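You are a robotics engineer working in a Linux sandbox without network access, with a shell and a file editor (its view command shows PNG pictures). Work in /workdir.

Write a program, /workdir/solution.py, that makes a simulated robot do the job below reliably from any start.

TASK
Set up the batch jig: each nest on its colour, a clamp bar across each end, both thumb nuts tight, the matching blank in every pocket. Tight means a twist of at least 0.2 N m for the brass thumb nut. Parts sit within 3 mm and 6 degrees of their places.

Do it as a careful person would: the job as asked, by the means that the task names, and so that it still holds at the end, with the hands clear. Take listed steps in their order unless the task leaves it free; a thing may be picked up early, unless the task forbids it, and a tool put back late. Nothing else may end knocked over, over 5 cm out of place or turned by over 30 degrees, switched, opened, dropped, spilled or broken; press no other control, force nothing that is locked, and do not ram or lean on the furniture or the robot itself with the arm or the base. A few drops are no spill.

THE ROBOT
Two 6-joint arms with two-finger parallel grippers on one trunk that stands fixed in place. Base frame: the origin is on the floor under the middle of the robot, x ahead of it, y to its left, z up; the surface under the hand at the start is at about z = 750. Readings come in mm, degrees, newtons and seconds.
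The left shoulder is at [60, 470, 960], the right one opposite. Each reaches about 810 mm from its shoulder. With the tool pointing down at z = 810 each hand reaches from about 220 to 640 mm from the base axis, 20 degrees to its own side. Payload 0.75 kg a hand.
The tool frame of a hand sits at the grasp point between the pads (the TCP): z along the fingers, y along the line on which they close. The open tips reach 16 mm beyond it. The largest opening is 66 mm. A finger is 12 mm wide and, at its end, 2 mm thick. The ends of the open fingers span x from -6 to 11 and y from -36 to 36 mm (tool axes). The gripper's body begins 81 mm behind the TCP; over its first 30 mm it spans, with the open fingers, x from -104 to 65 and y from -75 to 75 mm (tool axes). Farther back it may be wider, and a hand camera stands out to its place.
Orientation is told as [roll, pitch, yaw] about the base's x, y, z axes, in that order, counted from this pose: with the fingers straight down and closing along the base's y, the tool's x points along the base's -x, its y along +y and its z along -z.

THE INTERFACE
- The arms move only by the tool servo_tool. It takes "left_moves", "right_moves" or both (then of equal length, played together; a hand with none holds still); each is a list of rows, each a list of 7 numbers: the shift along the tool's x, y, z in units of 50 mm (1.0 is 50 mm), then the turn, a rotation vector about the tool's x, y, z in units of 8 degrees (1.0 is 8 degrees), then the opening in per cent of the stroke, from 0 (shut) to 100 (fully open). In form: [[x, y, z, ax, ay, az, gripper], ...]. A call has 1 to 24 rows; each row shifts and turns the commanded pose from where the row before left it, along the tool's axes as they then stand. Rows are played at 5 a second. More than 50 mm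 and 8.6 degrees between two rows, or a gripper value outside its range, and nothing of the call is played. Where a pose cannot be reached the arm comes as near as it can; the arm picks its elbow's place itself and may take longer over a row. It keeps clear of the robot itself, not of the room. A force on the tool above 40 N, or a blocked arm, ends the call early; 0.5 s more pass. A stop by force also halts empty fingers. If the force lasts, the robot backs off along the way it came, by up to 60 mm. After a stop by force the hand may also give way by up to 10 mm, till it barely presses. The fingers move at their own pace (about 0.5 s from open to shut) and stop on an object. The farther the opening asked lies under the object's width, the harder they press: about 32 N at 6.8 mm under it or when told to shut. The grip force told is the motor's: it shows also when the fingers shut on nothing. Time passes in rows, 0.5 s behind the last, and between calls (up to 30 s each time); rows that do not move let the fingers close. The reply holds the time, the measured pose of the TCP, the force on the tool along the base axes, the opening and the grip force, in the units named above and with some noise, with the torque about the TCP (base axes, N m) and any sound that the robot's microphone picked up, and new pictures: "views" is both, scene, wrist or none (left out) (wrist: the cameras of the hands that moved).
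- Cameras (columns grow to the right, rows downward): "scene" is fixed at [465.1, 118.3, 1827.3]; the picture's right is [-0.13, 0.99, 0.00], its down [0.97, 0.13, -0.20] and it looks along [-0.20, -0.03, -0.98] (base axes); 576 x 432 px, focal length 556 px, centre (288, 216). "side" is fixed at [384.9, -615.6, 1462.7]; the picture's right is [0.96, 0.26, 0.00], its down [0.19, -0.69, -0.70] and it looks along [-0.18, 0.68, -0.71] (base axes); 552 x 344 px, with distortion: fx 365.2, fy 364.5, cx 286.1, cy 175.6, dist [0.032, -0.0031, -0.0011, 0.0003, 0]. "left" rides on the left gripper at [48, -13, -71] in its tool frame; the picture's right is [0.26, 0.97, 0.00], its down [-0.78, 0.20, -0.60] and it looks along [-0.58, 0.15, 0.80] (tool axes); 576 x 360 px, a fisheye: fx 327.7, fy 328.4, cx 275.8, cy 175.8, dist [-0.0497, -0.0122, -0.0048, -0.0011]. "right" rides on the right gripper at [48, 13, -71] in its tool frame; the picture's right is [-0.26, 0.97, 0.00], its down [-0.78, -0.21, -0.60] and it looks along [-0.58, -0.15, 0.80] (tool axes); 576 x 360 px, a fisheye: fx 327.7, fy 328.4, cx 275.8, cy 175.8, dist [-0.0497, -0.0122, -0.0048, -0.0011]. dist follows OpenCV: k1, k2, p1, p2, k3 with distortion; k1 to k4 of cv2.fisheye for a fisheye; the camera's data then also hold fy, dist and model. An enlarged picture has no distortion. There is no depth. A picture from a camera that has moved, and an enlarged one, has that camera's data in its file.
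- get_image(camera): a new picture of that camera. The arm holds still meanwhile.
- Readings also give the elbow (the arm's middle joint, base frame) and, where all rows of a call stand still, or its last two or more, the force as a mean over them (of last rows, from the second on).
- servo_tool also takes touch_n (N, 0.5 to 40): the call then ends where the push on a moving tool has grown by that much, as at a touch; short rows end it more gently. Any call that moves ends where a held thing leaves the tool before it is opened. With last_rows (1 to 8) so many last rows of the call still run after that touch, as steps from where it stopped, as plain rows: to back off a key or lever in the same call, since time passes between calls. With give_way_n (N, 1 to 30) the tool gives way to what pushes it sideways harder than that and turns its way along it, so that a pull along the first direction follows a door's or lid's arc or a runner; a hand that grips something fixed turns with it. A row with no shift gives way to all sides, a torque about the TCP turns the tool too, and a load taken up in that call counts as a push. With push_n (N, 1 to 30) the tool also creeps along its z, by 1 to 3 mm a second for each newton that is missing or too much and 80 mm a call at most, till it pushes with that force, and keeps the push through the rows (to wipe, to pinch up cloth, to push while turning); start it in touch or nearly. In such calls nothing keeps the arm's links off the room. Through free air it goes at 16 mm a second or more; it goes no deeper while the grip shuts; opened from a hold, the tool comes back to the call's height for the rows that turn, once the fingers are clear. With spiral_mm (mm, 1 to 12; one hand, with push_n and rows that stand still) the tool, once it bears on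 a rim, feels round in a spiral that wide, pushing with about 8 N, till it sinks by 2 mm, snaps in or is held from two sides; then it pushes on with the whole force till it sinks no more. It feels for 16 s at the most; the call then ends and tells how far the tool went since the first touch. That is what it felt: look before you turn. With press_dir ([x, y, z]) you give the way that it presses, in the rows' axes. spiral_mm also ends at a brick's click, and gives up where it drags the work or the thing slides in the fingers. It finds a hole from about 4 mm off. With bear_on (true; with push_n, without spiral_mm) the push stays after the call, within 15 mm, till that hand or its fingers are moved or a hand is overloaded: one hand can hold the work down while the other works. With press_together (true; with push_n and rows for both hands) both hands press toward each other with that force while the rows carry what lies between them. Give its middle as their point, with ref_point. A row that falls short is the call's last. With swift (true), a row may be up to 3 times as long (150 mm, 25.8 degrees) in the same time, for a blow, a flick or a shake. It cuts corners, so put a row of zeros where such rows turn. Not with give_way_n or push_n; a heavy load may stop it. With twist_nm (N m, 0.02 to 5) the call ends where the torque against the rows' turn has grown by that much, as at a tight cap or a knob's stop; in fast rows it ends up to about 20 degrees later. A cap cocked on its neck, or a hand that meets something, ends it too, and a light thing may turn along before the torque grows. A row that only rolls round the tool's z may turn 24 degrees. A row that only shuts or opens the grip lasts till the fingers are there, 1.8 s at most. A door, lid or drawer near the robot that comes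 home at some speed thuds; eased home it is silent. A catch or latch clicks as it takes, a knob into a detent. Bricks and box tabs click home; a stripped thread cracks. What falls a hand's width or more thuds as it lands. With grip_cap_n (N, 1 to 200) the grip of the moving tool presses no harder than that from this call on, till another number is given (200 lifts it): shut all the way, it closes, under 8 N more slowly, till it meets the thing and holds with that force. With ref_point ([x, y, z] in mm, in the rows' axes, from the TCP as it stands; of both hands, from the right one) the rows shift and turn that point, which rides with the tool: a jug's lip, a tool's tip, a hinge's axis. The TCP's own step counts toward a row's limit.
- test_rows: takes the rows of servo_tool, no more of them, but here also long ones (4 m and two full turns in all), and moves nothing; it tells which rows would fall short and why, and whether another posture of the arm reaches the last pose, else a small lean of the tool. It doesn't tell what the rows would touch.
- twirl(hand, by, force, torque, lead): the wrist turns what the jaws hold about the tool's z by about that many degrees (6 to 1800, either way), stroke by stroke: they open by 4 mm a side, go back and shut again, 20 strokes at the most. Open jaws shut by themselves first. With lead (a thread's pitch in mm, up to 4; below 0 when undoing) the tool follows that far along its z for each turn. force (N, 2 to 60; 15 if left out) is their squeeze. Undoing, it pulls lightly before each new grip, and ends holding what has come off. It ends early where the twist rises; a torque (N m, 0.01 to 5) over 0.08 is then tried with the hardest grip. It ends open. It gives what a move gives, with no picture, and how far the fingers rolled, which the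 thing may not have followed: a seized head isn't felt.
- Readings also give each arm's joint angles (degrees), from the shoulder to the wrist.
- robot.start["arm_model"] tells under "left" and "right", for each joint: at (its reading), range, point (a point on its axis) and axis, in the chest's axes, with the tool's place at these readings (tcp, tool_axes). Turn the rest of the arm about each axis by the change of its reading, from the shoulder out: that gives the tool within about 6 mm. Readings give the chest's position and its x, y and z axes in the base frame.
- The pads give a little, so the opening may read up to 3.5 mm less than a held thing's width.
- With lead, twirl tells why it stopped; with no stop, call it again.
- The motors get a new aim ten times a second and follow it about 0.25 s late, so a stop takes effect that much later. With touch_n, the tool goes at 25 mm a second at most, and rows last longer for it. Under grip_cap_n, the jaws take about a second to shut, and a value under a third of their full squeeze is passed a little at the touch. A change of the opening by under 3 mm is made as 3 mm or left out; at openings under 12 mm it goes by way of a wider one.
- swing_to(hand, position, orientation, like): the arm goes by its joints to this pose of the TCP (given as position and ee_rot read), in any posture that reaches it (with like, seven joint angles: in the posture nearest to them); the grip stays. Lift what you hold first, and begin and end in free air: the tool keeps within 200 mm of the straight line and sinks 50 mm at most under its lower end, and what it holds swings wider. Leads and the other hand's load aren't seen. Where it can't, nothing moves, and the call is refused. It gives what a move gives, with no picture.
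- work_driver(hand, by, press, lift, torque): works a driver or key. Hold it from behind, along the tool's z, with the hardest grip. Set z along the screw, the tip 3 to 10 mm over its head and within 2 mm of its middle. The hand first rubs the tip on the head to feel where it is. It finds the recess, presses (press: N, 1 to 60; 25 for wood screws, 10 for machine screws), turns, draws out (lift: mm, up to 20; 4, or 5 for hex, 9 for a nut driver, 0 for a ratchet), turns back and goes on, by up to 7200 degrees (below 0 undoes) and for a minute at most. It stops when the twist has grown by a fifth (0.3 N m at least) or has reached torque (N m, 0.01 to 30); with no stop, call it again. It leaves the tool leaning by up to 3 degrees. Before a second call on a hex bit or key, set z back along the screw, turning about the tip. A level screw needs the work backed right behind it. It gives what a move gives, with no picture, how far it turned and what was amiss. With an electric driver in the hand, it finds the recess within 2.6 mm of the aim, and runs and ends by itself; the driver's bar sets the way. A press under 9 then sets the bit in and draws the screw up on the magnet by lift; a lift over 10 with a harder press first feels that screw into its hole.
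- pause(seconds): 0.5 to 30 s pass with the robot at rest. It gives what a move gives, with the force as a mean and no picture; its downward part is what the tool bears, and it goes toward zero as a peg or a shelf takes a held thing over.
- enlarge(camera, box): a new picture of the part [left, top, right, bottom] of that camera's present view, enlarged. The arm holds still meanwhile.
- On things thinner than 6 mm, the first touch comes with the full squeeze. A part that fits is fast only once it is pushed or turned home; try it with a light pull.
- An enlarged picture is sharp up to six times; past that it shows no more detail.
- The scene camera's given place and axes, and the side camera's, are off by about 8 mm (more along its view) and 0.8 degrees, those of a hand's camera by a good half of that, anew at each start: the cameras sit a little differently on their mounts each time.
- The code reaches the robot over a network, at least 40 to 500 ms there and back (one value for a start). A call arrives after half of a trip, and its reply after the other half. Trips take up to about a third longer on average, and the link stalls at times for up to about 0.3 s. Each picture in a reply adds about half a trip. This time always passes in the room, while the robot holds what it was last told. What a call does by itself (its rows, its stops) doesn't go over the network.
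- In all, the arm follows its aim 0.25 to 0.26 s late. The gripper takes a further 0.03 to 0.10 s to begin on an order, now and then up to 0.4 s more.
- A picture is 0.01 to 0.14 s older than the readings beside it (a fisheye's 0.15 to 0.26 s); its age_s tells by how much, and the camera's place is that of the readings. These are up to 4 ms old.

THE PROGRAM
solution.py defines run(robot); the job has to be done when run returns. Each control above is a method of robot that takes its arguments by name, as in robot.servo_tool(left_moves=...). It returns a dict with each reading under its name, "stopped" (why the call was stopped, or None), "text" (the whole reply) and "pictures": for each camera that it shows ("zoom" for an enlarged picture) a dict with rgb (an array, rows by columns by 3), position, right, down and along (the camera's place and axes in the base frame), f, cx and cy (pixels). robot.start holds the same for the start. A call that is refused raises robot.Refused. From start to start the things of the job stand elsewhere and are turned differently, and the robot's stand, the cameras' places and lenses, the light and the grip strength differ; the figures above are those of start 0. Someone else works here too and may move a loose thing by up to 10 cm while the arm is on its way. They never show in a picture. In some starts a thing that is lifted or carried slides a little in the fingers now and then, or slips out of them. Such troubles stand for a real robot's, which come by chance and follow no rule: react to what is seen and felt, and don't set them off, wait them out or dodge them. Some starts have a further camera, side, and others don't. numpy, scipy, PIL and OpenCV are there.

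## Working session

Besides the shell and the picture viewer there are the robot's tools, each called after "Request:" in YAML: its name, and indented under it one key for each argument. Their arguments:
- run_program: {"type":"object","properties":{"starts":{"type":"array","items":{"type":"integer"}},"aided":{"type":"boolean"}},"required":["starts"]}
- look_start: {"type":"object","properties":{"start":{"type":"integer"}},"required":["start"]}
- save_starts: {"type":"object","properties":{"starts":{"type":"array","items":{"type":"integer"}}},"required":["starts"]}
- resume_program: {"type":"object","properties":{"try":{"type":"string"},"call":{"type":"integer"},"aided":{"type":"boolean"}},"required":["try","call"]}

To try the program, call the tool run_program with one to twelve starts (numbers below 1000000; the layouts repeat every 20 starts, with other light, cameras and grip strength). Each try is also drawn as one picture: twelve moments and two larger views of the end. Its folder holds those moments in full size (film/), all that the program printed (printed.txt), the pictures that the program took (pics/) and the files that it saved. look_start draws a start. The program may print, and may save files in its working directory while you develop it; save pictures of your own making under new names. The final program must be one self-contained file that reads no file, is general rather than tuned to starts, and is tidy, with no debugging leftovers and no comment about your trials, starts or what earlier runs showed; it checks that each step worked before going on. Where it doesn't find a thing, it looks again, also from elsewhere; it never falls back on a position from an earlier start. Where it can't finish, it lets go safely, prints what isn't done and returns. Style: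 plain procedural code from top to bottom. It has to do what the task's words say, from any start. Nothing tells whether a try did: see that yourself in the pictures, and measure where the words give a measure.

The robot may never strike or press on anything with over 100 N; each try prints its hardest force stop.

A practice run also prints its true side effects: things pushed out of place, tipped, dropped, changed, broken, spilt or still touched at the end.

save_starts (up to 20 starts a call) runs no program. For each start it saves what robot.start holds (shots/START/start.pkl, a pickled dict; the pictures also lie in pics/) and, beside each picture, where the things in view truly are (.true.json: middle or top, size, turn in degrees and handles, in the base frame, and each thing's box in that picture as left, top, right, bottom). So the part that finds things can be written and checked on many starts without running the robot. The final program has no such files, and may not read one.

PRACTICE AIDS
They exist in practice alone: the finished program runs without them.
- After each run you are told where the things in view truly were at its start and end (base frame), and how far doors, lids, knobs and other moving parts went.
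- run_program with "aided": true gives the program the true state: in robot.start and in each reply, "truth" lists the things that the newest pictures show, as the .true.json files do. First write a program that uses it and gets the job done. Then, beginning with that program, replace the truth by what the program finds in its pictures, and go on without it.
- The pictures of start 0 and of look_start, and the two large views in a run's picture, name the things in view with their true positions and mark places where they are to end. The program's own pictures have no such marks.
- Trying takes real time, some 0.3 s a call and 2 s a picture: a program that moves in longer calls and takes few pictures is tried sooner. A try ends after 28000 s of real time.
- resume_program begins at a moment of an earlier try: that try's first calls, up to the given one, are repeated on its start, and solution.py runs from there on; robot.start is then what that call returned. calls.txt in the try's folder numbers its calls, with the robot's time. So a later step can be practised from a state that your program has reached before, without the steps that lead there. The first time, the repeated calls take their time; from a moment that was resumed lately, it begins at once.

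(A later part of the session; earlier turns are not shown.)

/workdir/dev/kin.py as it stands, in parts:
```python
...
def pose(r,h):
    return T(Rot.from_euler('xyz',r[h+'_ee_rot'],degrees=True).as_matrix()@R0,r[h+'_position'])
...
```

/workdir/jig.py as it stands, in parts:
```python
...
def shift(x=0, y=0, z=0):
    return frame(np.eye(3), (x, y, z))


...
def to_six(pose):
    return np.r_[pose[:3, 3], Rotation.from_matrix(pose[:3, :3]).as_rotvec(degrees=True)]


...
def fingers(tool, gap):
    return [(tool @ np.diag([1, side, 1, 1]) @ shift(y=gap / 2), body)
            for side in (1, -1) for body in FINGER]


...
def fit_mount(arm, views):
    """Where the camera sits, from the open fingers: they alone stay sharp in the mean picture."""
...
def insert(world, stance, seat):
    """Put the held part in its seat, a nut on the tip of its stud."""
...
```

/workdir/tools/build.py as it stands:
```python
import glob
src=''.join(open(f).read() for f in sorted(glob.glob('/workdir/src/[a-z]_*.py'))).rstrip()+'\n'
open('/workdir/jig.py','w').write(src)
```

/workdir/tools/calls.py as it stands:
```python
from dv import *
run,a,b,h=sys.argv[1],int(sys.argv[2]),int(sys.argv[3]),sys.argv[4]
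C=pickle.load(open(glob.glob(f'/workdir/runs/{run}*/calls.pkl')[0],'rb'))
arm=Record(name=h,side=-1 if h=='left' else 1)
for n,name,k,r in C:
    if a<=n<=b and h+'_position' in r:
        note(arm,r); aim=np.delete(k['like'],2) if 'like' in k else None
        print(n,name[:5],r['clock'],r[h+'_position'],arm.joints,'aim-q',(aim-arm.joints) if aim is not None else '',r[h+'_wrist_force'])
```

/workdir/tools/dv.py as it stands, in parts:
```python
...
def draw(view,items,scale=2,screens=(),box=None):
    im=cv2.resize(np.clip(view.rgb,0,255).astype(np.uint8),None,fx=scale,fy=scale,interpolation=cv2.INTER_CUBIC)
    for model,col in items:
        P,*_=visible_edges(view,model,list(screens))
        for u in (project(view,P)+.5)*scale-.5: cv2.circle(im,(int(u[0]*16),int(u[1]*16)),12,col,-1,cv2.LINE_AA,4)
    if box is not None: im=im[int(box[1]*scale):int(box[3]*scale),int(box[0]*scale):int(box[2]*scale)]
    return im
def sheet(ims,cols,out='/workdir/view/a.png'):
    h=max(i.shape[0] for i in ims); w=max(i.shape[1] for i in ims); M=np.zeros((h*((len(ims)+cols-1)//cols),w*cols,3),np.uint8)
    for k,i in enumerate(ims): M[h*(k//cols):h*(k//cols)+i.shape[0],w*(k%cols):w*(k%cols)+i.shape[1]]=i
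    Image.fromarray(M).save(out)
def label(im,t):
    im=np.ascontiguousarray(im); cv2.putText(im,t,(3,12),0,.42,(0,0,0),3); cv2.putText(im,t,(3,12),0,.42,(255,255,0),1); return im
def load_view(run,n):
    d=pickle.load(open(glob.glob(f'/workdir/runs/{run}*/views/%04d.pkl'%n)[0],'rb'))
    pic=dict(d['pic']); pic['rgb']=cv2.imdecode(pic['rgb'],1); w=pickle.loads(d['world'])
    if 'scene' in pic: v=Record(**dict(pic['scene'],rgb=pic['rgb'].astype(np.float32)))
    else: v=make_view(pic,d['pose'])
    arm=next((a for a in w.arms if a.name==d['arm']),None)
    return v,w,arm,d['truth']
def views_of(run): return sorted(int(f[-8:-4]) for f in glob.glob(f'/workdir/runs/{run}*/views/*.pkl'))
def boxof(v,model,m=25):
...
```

View /workdir/view/a.png

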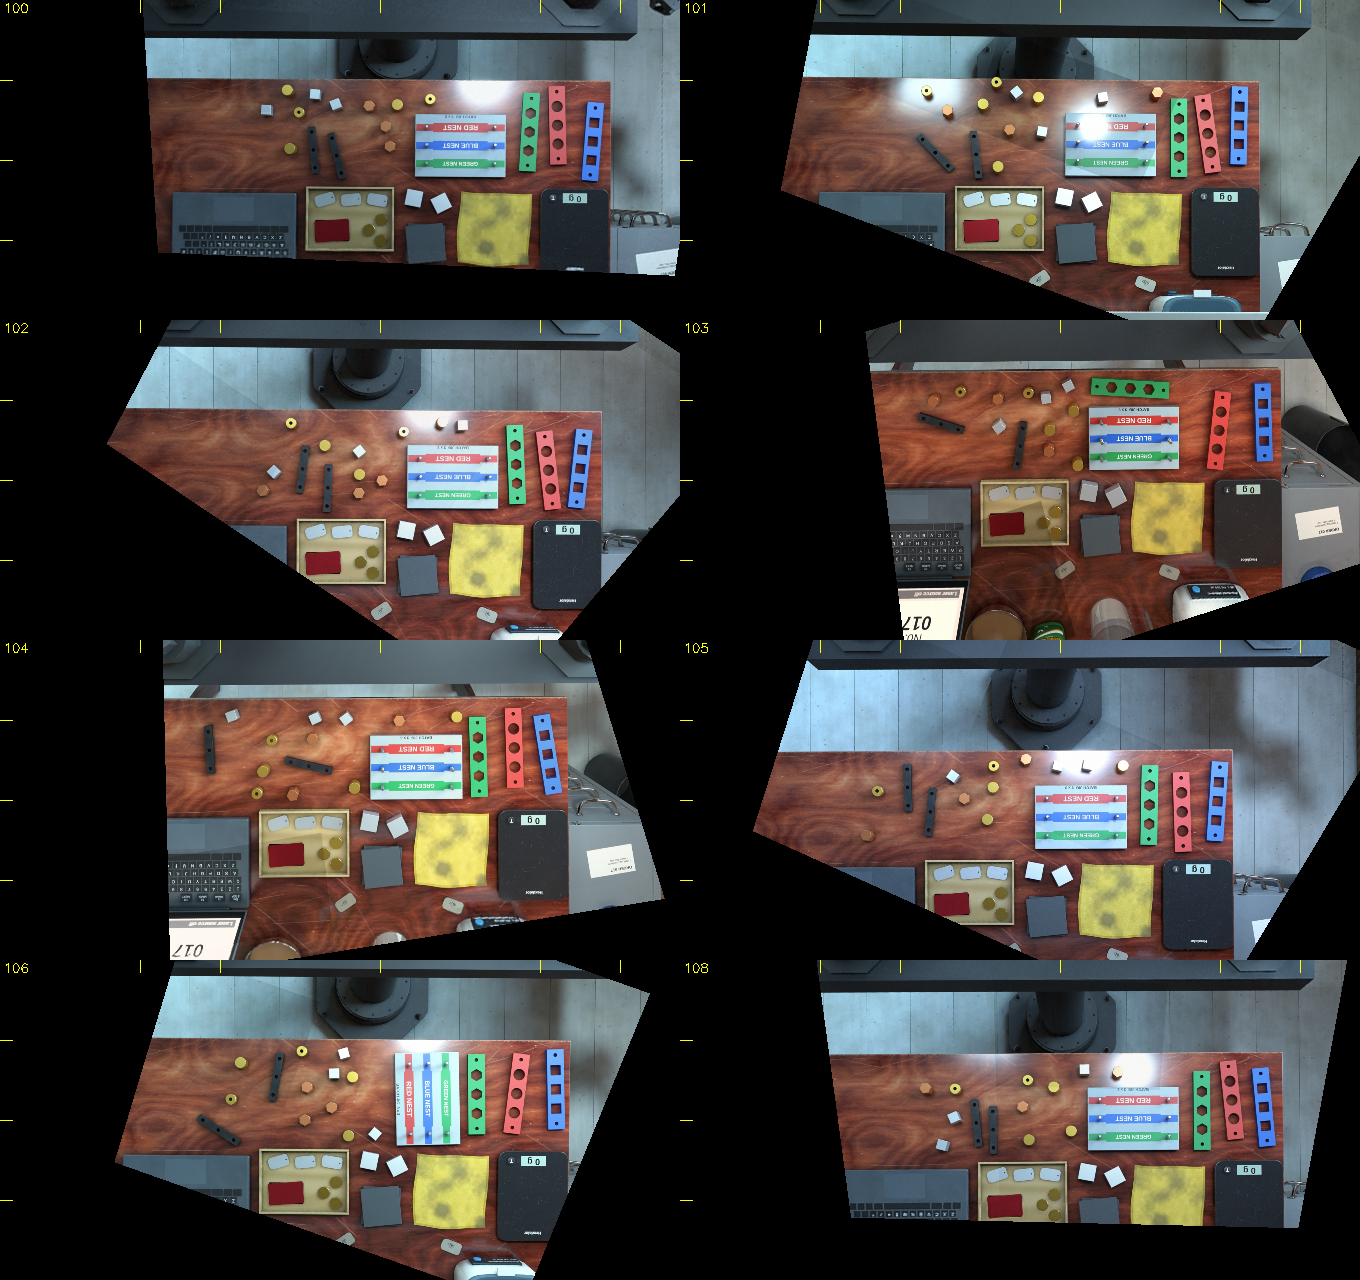

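```bash
cd /workdir && ls shots/*/pics/*side.png | tr '\n' ' '; python - <<'EOF'
import sys; sys.path.insert(0,'/workdir/tools')
from dv import *
import os
fs=[f'/workdir/shots/{s}/pics/000_side.png' for s in range(20) if os.path.exists(f'/workdir/shots/{s}/pics/000_side.png')][:6]
sheet([label(np.array(Image.open(f).convert('RGB')),f.split('/')[3]) for f in fs],2)
EOF
grep -h "look_closer" runs/026_start{0,3,4,8}/log.txt | cut -c1-150 | head; ls runs/026_start8/film
```

```text
shots/0/pics/000_side.png shots/1/pics/000_side.png shots/10/pics/000_side.png shots/11/pics/000_side.png shots/12/pics/000_side.png shots/13/pics/000_side.png shots/14/pics/000_side.png shots/15/pics/000_side.png shots/16/pics/000_side.png shots/17/pics/000_side.png shots/18/pics/000_side.png shots/19/pics/000_side.png shots/2/pics/000_side.png shots/3/pics/000_side.png shots/4/pics/000_side.png shots/5/pics/000_side.png shots/6/pics/000_side.png shots/7/pics/000_side.png shots/8/pics/000_side.png shots/9/pics/000_side.png  362  418.3   look_closer -> [ 422.76 -540.    750.  ] [] 
 365  421.3   look_closer -> [ 446.04 -591.28  749.89] [] 
 368  424.5   look_closer -> [ 471.22 -640.69  749.91] [] 
  69   86.4   look_closer -> [366.01 152.83 750.  ] ['cube 0.92 [362.  72.]', 'hexagon 0.59 [367. 154.]'] 
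  86  105.6   look_closer -> [366.03 152.85 750.  ] ['cube 0.92 [362.  72.]', 'hexagon 0.55 [367. 154.]'] (3 calls 1.5s)
 103  124.7   look_closer -> [366.03 152.79 750.  ] ['cube 0.92 [362.  72.]', 'hexagon 0.60 [367. 154.]'] 
 120  143.7   look_closer -> [366.04 152.8  750.  ] ['cube 0.90 [362.  72.]', 'hexagon 0.56 [367. 155.]'] 
 137  162.7   look_closer -> [366.04 152.83 750.  ] ['cube 0.92 [362.  72.]', 'hexagon 0.55 [367. 154.]'] 
 154  181.6   look_closer -> [366.04 152.82 750.  ] ['cube 0.92 [362.  72.]', 'hexagon 0.57 [367. 154.]'] 
 171  200.3   look_closer -> [366.05 152.81 750.  ] ['cube 0.93 [362.  72.]', 'hexagon 0.59 [368. 154.]'] (3 calls 1.5s)
00_0s.png
01_20s.png
02_50s.png
03_66s.png
04_96s.png
05_116s.png
06_143s.png
07_173s.png
08_204s.png
09_229s.png
10_267s.png
11_304s.png
```

View /workdir/view/a.png

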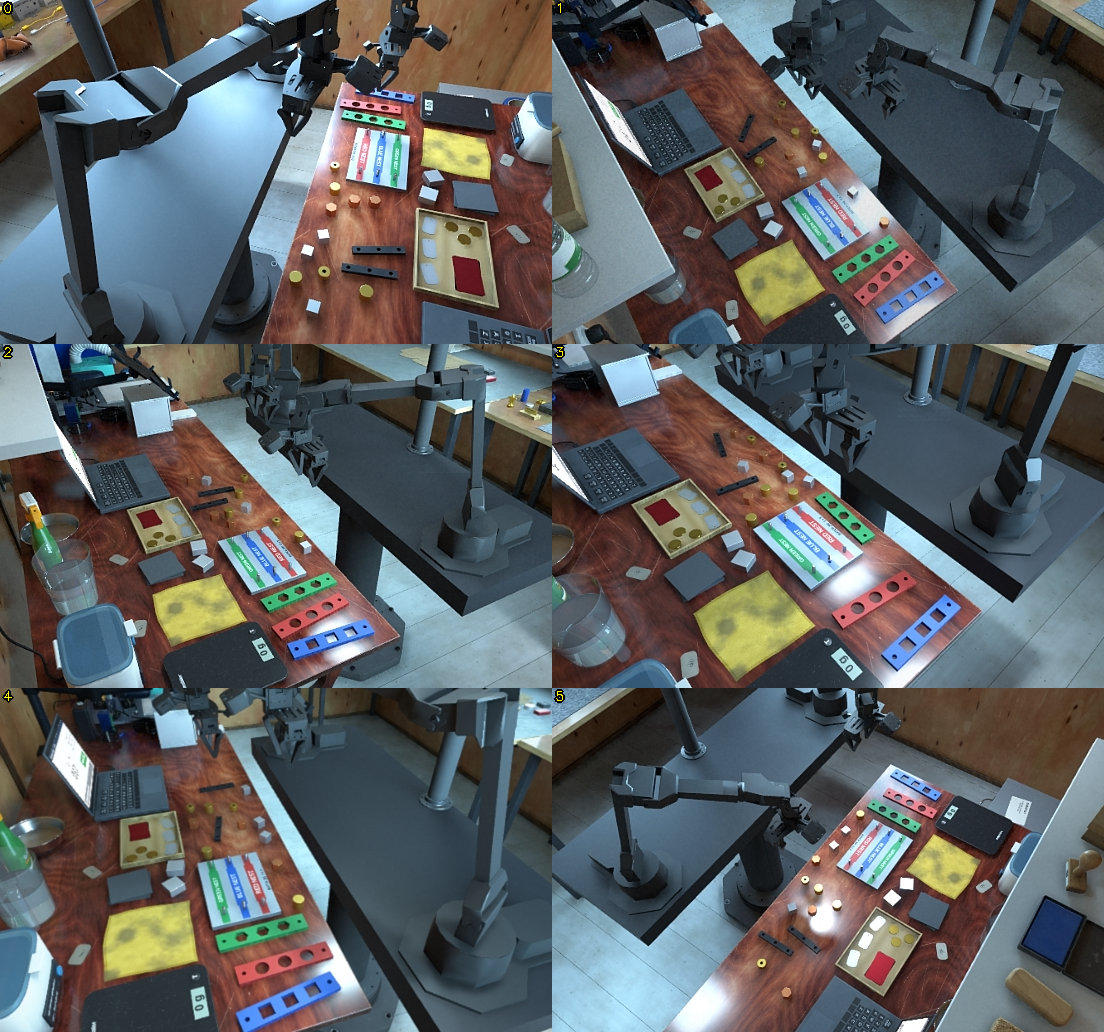

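```bash
cd /workdir && cat > tools/an24.py <<'EOF'
from dv import *
ims=[]
def calib_views(run,name):
    out=[]
    for n in views_of(run):
        v,w,arm,T=load_view(run,n)
        if arm and arm.name==name and not arm.calibrated: out.append((v,w,arm))
        if len(out)==8: break
    return out
if __name__=='__main__':
  for run,name in (('026_start1/','left'),('026_start0/','left'),('026_start8/','right'),('026_start3/','left')):
    V=calib_views(run,name); arm=V[0][2]; views=[v for v,_,_ in V]
    fit_mount(arm,views); print(run,name,to_six(inv(arm.drawn_mount)@arm.mount))
    view=Record(**dict(vars(views[0]),rgb=np.mean([v.rgb for v in views],0)*1.8,pose=arm.mount))
    F=fingers(np.eye(4),66)
    ims.append(label(draw(view,[(F[::2],(255,255,0))],1.2,F[1::2]),run+name))
  sheet(ims,2)
EOF
cd tools && python an24.py
```

```text
Traceback (most recent call last):
  File "/workdir/tools/an24.py", line 12, in <module>
    V=calib_views(run,name); arm=V[0][2]; views=[v for v,_,_ in V]
                                 ~^^^
IndexError: list index out of range
```

View /workdir/view/a.png

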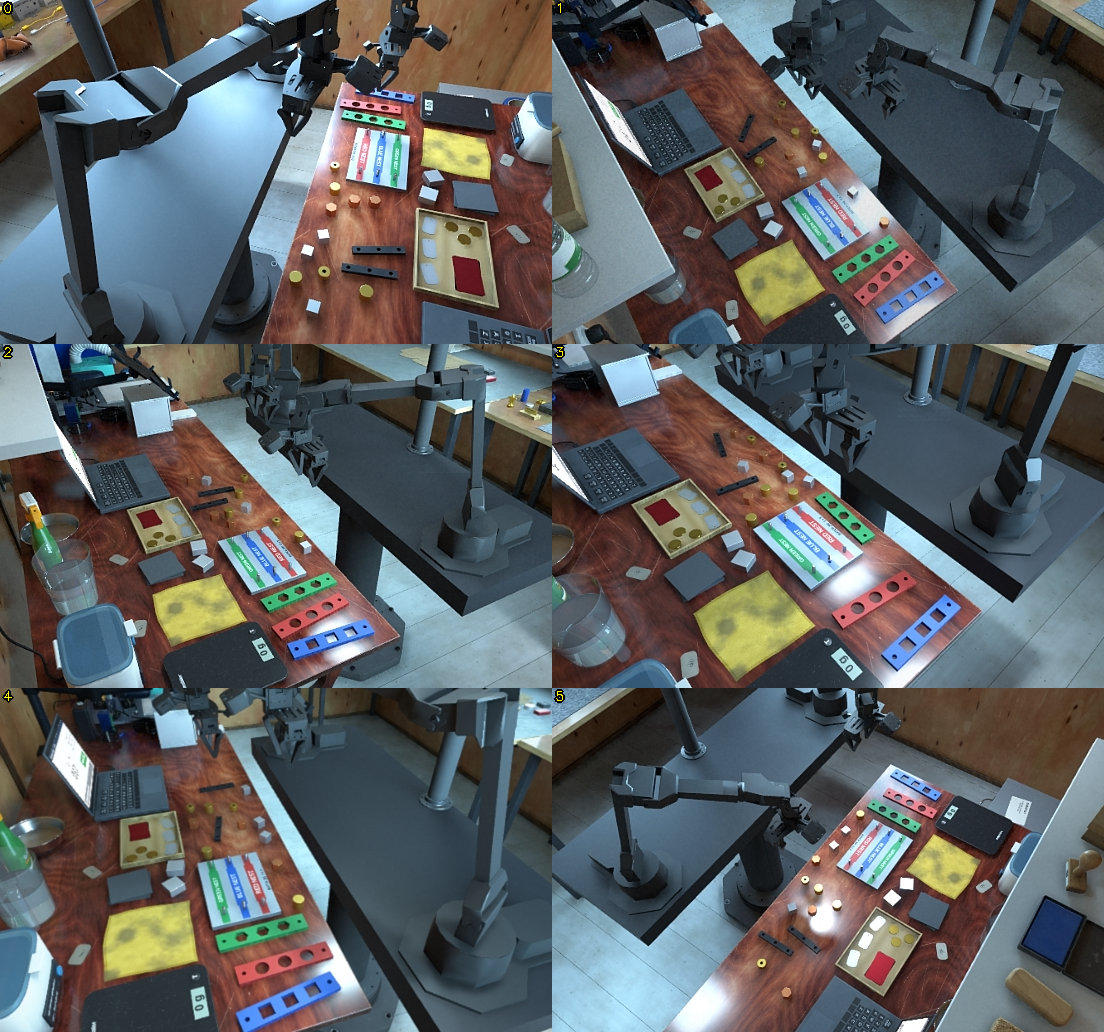

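```bash
cd /workdir && python - <<'EOF'
p='tools/dv.py'; s=open(p).read()
s=s.replace("def load_view(run,n):","def rundir(run):\n    import os\n    return f'/workdir/runs/{run}' if os.path.isdir(f'/workdir/runs/{run}') else glob.glob(f'/workdir/runs/{run}*')[0]\ndef load_view(run,n):")
s=s.replace("glob.glob(f'/workdir/runs/{run}*/views/%04d.pkl'%n)[0]","rundir(run)+'/views/%04d.pkl'%n").replace("glob.glob(f'/workdir/runs/{run}*/views/*.pkl')","glob.glob(rundir(run)+'/views/*.pkl')")
open(p,'w').write(s)
p='tools/calls.py'; s=open(p).read()
s=s.replace("glob.glob(f'/workdir/runs/{run}*/calls.pkl')[0]","rundir(run)+'/calls.pkl'"); open(p,'w').write(s)
EOF
cd tools && python an24.py
```

```text
026_start1/ left [ 3.97  2.03 -0.77  0.76 -0.49  0.76]
026_start0/ left [ -0.42   4.44 -10.75  -0.59  -0.34  -0.21]
026_start8/ right [ 3.43  0.85 -8.52 -0.03  0.43  0.01]
026_start3/ left [-4.06 -0.13  5.02 -0.24 -0.28 -0.2 ]
```

View /workdir/view/a.png

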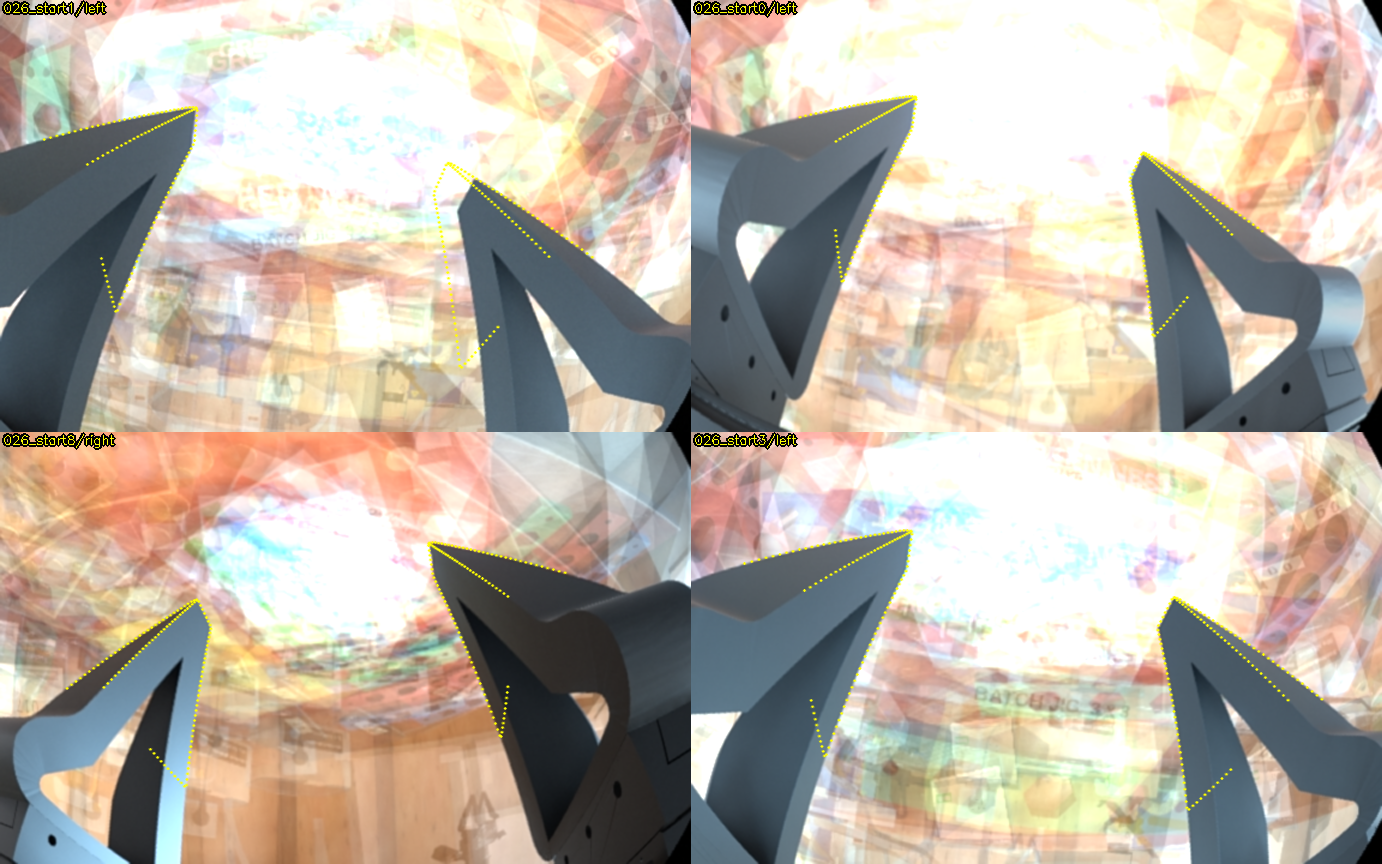

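```bash
cd /workdir && cat > tools/an25.py <<'EOF'
from an24 import *
for s in (0,1,2,3,4,6,7,8,9,10):
  for name in ('left','right'):
    V=calib_views('026_start%d'%s,name)
    if not V: continue
    arm=V[0][2]; views=[v for v,_,_ in V]; t0=time.time()
    view = Record(**dict(vars(views[0]), rgb=np.mean([v.rgb for v in views], 0), pose=arm.drawn_mount))
    starts = [shift(*arm.drawn_mount[:3,:3]@p) for p in itertools.product((-8, 0, 8), (-8, 0, 8), (-14,-7,0,7, 14))]
    R=[fit(view, fingers(p, 66)[::2], p, (6, 6, 6, 0.3, 0.3, 0.3), fingers(p, 66)[1::2], 16) for p in starts]
    best=max(R,key=lambda f:f.share); good=[norm(r.pose[:3,3]-best.pose[:3,3])<1 for r in R]
    print(s,name,'%.2f'%best.share,sum(good),'next %.2f'%max([r.share for r,g in zip(R,good) if not g]),to_six(inv(arm.drawn_mount)@inv(best.pose)@arm.drawn_mount),'sw %.2f'%best.swell,'%.1fs'%(time.time()-t0))
EOF
cd tools && python an25.py
```

```text
0 left 0.60 1 next 0.59 [ -0.56   5.27 -12.46  -0.57  -0.26  -0.13] sw -1.10 1.3s
0 right 0.79 3 next 0.58 [-0.43  2.75  4.21  0.13  0.36 -0.59] sw 0.05 1.3s
1 left 0.39 1 next 0.37 [-4.75  3.94 -7.63  0.59  0.2  -0.14] sw -0.49 1.4s
1 right 0.59 1 next 0.53 [ 2.05  1.62 -3.66  0.04  0.13  0.04] sw -0.24 1.4s
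2 left 0.60 1 next 0.59 [ 2.27  1.61  1.31  0.1  -0.05  0.2 ] sw 0.21 1.5s
2 right 0.68 3 next 0.67 [-3.16  3.69 -7.54  0.03  0.15  0.51] sw -0.32 1.4s
3 left 0.61 2 next 0.46 [-4.14  0.18  4.34 -0.25 -0.25 -0.19] sw -0.63 1.6s
3 right 0.76 7 next 0.51 [ 0.11 -0.69 -2.43  0.35  0.45  0.39] sw -0.04 1.5s
4 left 0.58 2 next 0.57 [  2.64  -1.49 -13.18   0.03  -0.12  -0.39] sw -0.92 1.4s
4 right 0.57 1 next 0.56 [-5.42  2.02  5.    0.27  0.53 -0.86] sw -1.03 1.3s
6 left 0.60 4 next 0.58 [  2.86  -0.71 -10.58   0.05   0.06   0.08] sw -0.37 1.4s
6 right 0.62 2 next 0.60 [-0.68  0.29 -2.24  0.04 -0.1   0.49] sw -1.07 1.6s
7 left 0.59 3 next 0.59 [0.68 2.05 2.17 0.24 0.35 0.17] sw -0.83 1.4s
7 right 0.63 1 next 0.61 [ 4.24  0.87 -1.19 -0.2   0.13 -0.06] sw -1.31 1.4s
8 left 0.63 2 next 0.60 [ 3.52  1.02 -4.73  0.26  0.09 -0.23] sw -0.58 1.5s
8 right 0.63 2 next 0.61 [ 3.62  0.85 -8.54 -0.04  0.33 -0.  ] sw -0.18 1.5s
9 left 0.59 1 next 0.43 [-0.16  3.    1.89  0.45  0.17 -0.22] sw -0.03 1.4s
9 right 0.71 2 next 0.59 [-2.87  3.72 -1.92  0.08  0.09  0.21] sw -0.46 1.4s
10 left 0.62 2 next 0.59 [ 0.2   2.07  0.02 -0.1  -0.19 -0.18] sw -1.04 1.5s
10 right 0.63 3 next 0.61 [ 2.75  1.36 -9.12 -0.29  0.13  0.13] sw -0.28 1.4s
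```

```bash
cd /workdir && for s in 3 4 2; do echo "== $s"; awk '/plan -> nut/{f=1} f{print; if(++n>30) exit}' runs/026_start$s/log.txt | grep -v "find_jig" | cut -c1-175 | sed 's/  */ /g' | awk '{print} /TROUBLE/{exit}'; done
```

```text
== 3
 320 363.1 plan -> nut SEAT [-84. 0.] cost 0.08 | left lean 0 off -3 q [ 29. 21. 111. 3. 49. 165.] 
 320 363.1 pick nut [270.4 -46.3 750. ] h14.1 t0.0 left lean 0 off -3 q [67. 64. 39. 3. 79. 83.]
 324 367.5 locate -> True [269.7 -41.5 751.2] h14.1 t0.7 true [272.0, -74.0] z750.0 yaw 172.0 tilt 0 
 327 370.7 approach -> miss [-0.95 -0.08 -0.5 0. -0.02 0.07] 
 328 371.6 lower -> short 0.20 drift [0.1 0.09] F [0.5, -0.2, 0.5] 
 331 374.6 pick -> True gap 24.8 (11 calls 0.1s)
 331 374.6 insert 
 334 378.1 measure_hold -> change [ 0.08 -0.15 -0.19 -0.06 -0.78 -0.11] share 0.75 gap 24.8 true [392.0, 268.0] z827.0 yaw -69.0 tilt 1 
 338 382.2 approach -> miss [ 0.61 1.01 -0.74 0.32 0.12 -0.15] 
 340 383.4 measure_hold -> change [-0.18 -0.05 0.22 -0.06 0.24 0.17] share 0.72 gap 24.8 true [390.0, 274.0] z796.0 yaw -67.0 tilt 1 
 341 383.4 sideways -> 0.34 [-0.11 -0.3 13.78 -0.12 0.35 0.72] 
 342 385.4 lower -> short 3.17 drift [ 0.45 -0.23] F [-2.3, 1.5, 10.3] 
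 347 389.9 in_seat -> [ 0.58 0.7 10.44 -0.63 0. -0.21] true [390.0, 274.0] z791.0 yaw -65.0 tilt 0 
 347 389.9 TROUBLE in insert : the nut has not gone right down
== 4
 302 354.0 plan -> nut SEAT [84. 0.] cost 0.11 | right lean 0 off -3 q [ 55. 57. 44. -0. 79. -154.] 
 302 354.0 pick nut [ 324.1 -245.2 750. ] h-58.7 t0.0 right lean 0 off -3 q [ 39. 20. 125. 0. 35. 98.]
 307 362.2 locate -> True [ 326. -245.5 752.5] h-58.7 t0.2 true [321.0, -262.0] z750.0 yaw -126.0 tilt 0 
 310 365.7 approach -> miss [-0.04 1.03 -0.63 0.11 0.09 0.04] 
 311 366.7 lower -> short 0.75 drift [-0.25 -0.35] F [0.0, 0.6, 1.7] 
 314 369.9 pick -> True gap 24.8 (12 calls 0.2s)
 314 369.9 insert 
 317 375.2 measure_hold -> change [ 0.19 0.12 -0.41 -0.27 -0.73 0.03] share 0.72 gap 24.8 true [393.0, 2.0] z826.0 yaw 141.0 tilt 0 
 321 379.4 approach -> miss [-0.3 0.09 0.95 0.29 0.25 0.44] 
 323 380.7 measure_hold -> change [ 0.18 0.15 -0.22 0.5 -0.03 0.44] share 0.71 gap 24.8 true [389.0, 6.0] z794.0 yaw 141.0 tilt 0 
 324 380.7 sideways -> 0.79 [ 0.53 -0.46 12.18 0.33 0.14 0.11] 
 325 383.0 lower -> short 3.28 drift [ 0.91 -0.38] F [1.2, -1.7, 9.8] 
 329 386.1 measure_hold -> change [-0.74 -0.29 -0.88 -0.52 0.04 0.04] share 0.73 gap 24.5 true [391.0, 7.0] z801.0 yaw 134.0 tilt 0 
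 332 389.2 approach -> miss [ 0.27 -0.66 0.09 -0.06 0.08 -0.14] 
 334 390.4 measure_hold -> change [-0.1 0.09 0.16 0.2 0.07 -0.13] share 0.69 gap 24.5 true [389.0, 7.0] z795.0 yaw 134.0 tilt 0 
 335 390.4 sideways -> 1.06 [-0.32 -0.93 12.98 0.28 0.14 0.01] 
 337 393.6 approach -> miss [-0.22 -0.91 0.92 0.22 0.04 0.08] 
 339 394.8 measure_hold -> change [ 0.15 0.02 -0.15 0.08 -0.26 -0.16] share 0.72 gap 24.5 true [389.0, 6.0] z795.0 yaw 134.0 tilt 0 
 340 394.8 sideways -> 0.71 [ 0.16 -0.62 12.32 -0.16 -0.25 -0.24] 
 341 396.9 lower -> short 2.92 drift [ 0.61 -0.08] F [-1.3, -1.7, 7.9] 
 346 402.4 in_seat -> [-0.28 0.31 10.11 0.2 1.19 0.14] true [390.0, 6.0] z791.0 yaw 134.0 tilt 0 
 346 402.4 TROUBLE in insert : the nut has not gone right down
== 2
 320 399.8 plan -> nut SEAT [-84. 0.] cost 0.03 | left lean 0 off -3 q [ 25. 34. 88. -1. 57. -65.] 
 320 399.8 pick nut [394. 82.3 750. ] h73.8 t0.0 left lean 0 off -3 q [ 52. 45. 76. -0. 58. 125.]
 324 405.2 locate -> True [392.6 80.1 752.5] h73.8 t0.3 true [380.0, 67.0] z750.0 yaw -103.0 tilt 0 
 325 406.8 approach -> miss [-0.5 -0.73 -0.81 0.13 -0.27 0.03] 
 326 407.8 lower -> short 1.02 drift [ 0.16 -0.42] F [2.1, -0.7, 1.0] 
 329 411.1 pick -> True gap 25.1 (9 calls 0.1s)
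 329 411.1 insert 
 333 416.9 measure_hold -> change [-0.07 0.03 -0.55 0.58 0.47 0.05] share 0.84 gap 25.1 true [492.0, 269.0] z831.0 yaw 94.0 tilt 1 
 335 419.1 approach -> miss [-0.86 -0.52 -0.46 -0.07 -0.14 0.1 ] 
 337 420.4 measure_hold -> change [ 0.14 -0.05 -0.12 -0.13 -0.15 0.09] share 0.81 gap 25.1 true [489.0, 272.0] z794.0 yaw 94.0 tilt 1 
 338 420.4 sideways -> 2.11 [ 1.39 -1.63 13.12 -0.06 -0.5 0.18] 
 340 423.7 approach -> miss [ 0.8 1.08 -0.14 -0.04 -0.2 0.12] 
 342 425.0 measure_hold -> change [-0.01 0.03 -0. 0.08 0.03 0.02] share 0.81 gap 25.1 true [492.0, 275.0] z794.0 yaw 94.0 tilt 0 
 343 425.0 sideways -> 2.76 [-2.37 1.39 13.12 0.1 0.12 0. ] 
 345 428.2 approach -> miss [-1.09 -0.72 -0.1 -0. 0.03 -0.2 ] 
 347 429.5 measure_hold -> change [ 0.07 -0. -0.11 -0.04 -0.04 0.13] share 0.80 gap 25.1 true [489.0, 272.0] z794.0 yaw 94.0 tilt 0 
 348 429.5 sideways -> 1.95 [ 1.61 -1.03 12.7 -0.04 -0.05 0.33] 
 350 432.7 approach -> miss [ 0.97 0.57 0.19 -0.06 0.44 -0.14] 
 352 434.0 measure_hold -> change [-0.07 0.01 0.08 0.04 0.06 0.21] share 0.82 gap 25.1 true [491.0, 275.0] z795.0 yaw 94.0 tilt 1 
 353 434.0 sideways -> 2.06 [-1.85 0.86 13.37 0.06 0.56 0.24] 
 355 437.3 approach -> miss [-0.99 0.2 -0.06 0.06 -0.35 -0.04] 
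 357 438.6 measure_hold -> change [ 0.12 0.05 -0.21 0.04 -0.05 0.07] share 0.81 gap 25.1 true [490.0, 272.0] z795.0 yaw 94.0 tilt 1 
 358 438.6 sideways -> 0.84 [ 0.92 0.15 13.26 0.05 -0.49 0.21] 
 359 440.7 lower -> short 3.97 drift [-0.19 1.39] F [-2.8, 2.0, 9.7] 
 363 444.0 measure_hold -> change [-0.23 -0.02 -0.74 0.15 0.38 0.19] share 0.82 gap 24.5 true [490.0, 274.0] z801.0 yaw 99.0 tilt 0 
```

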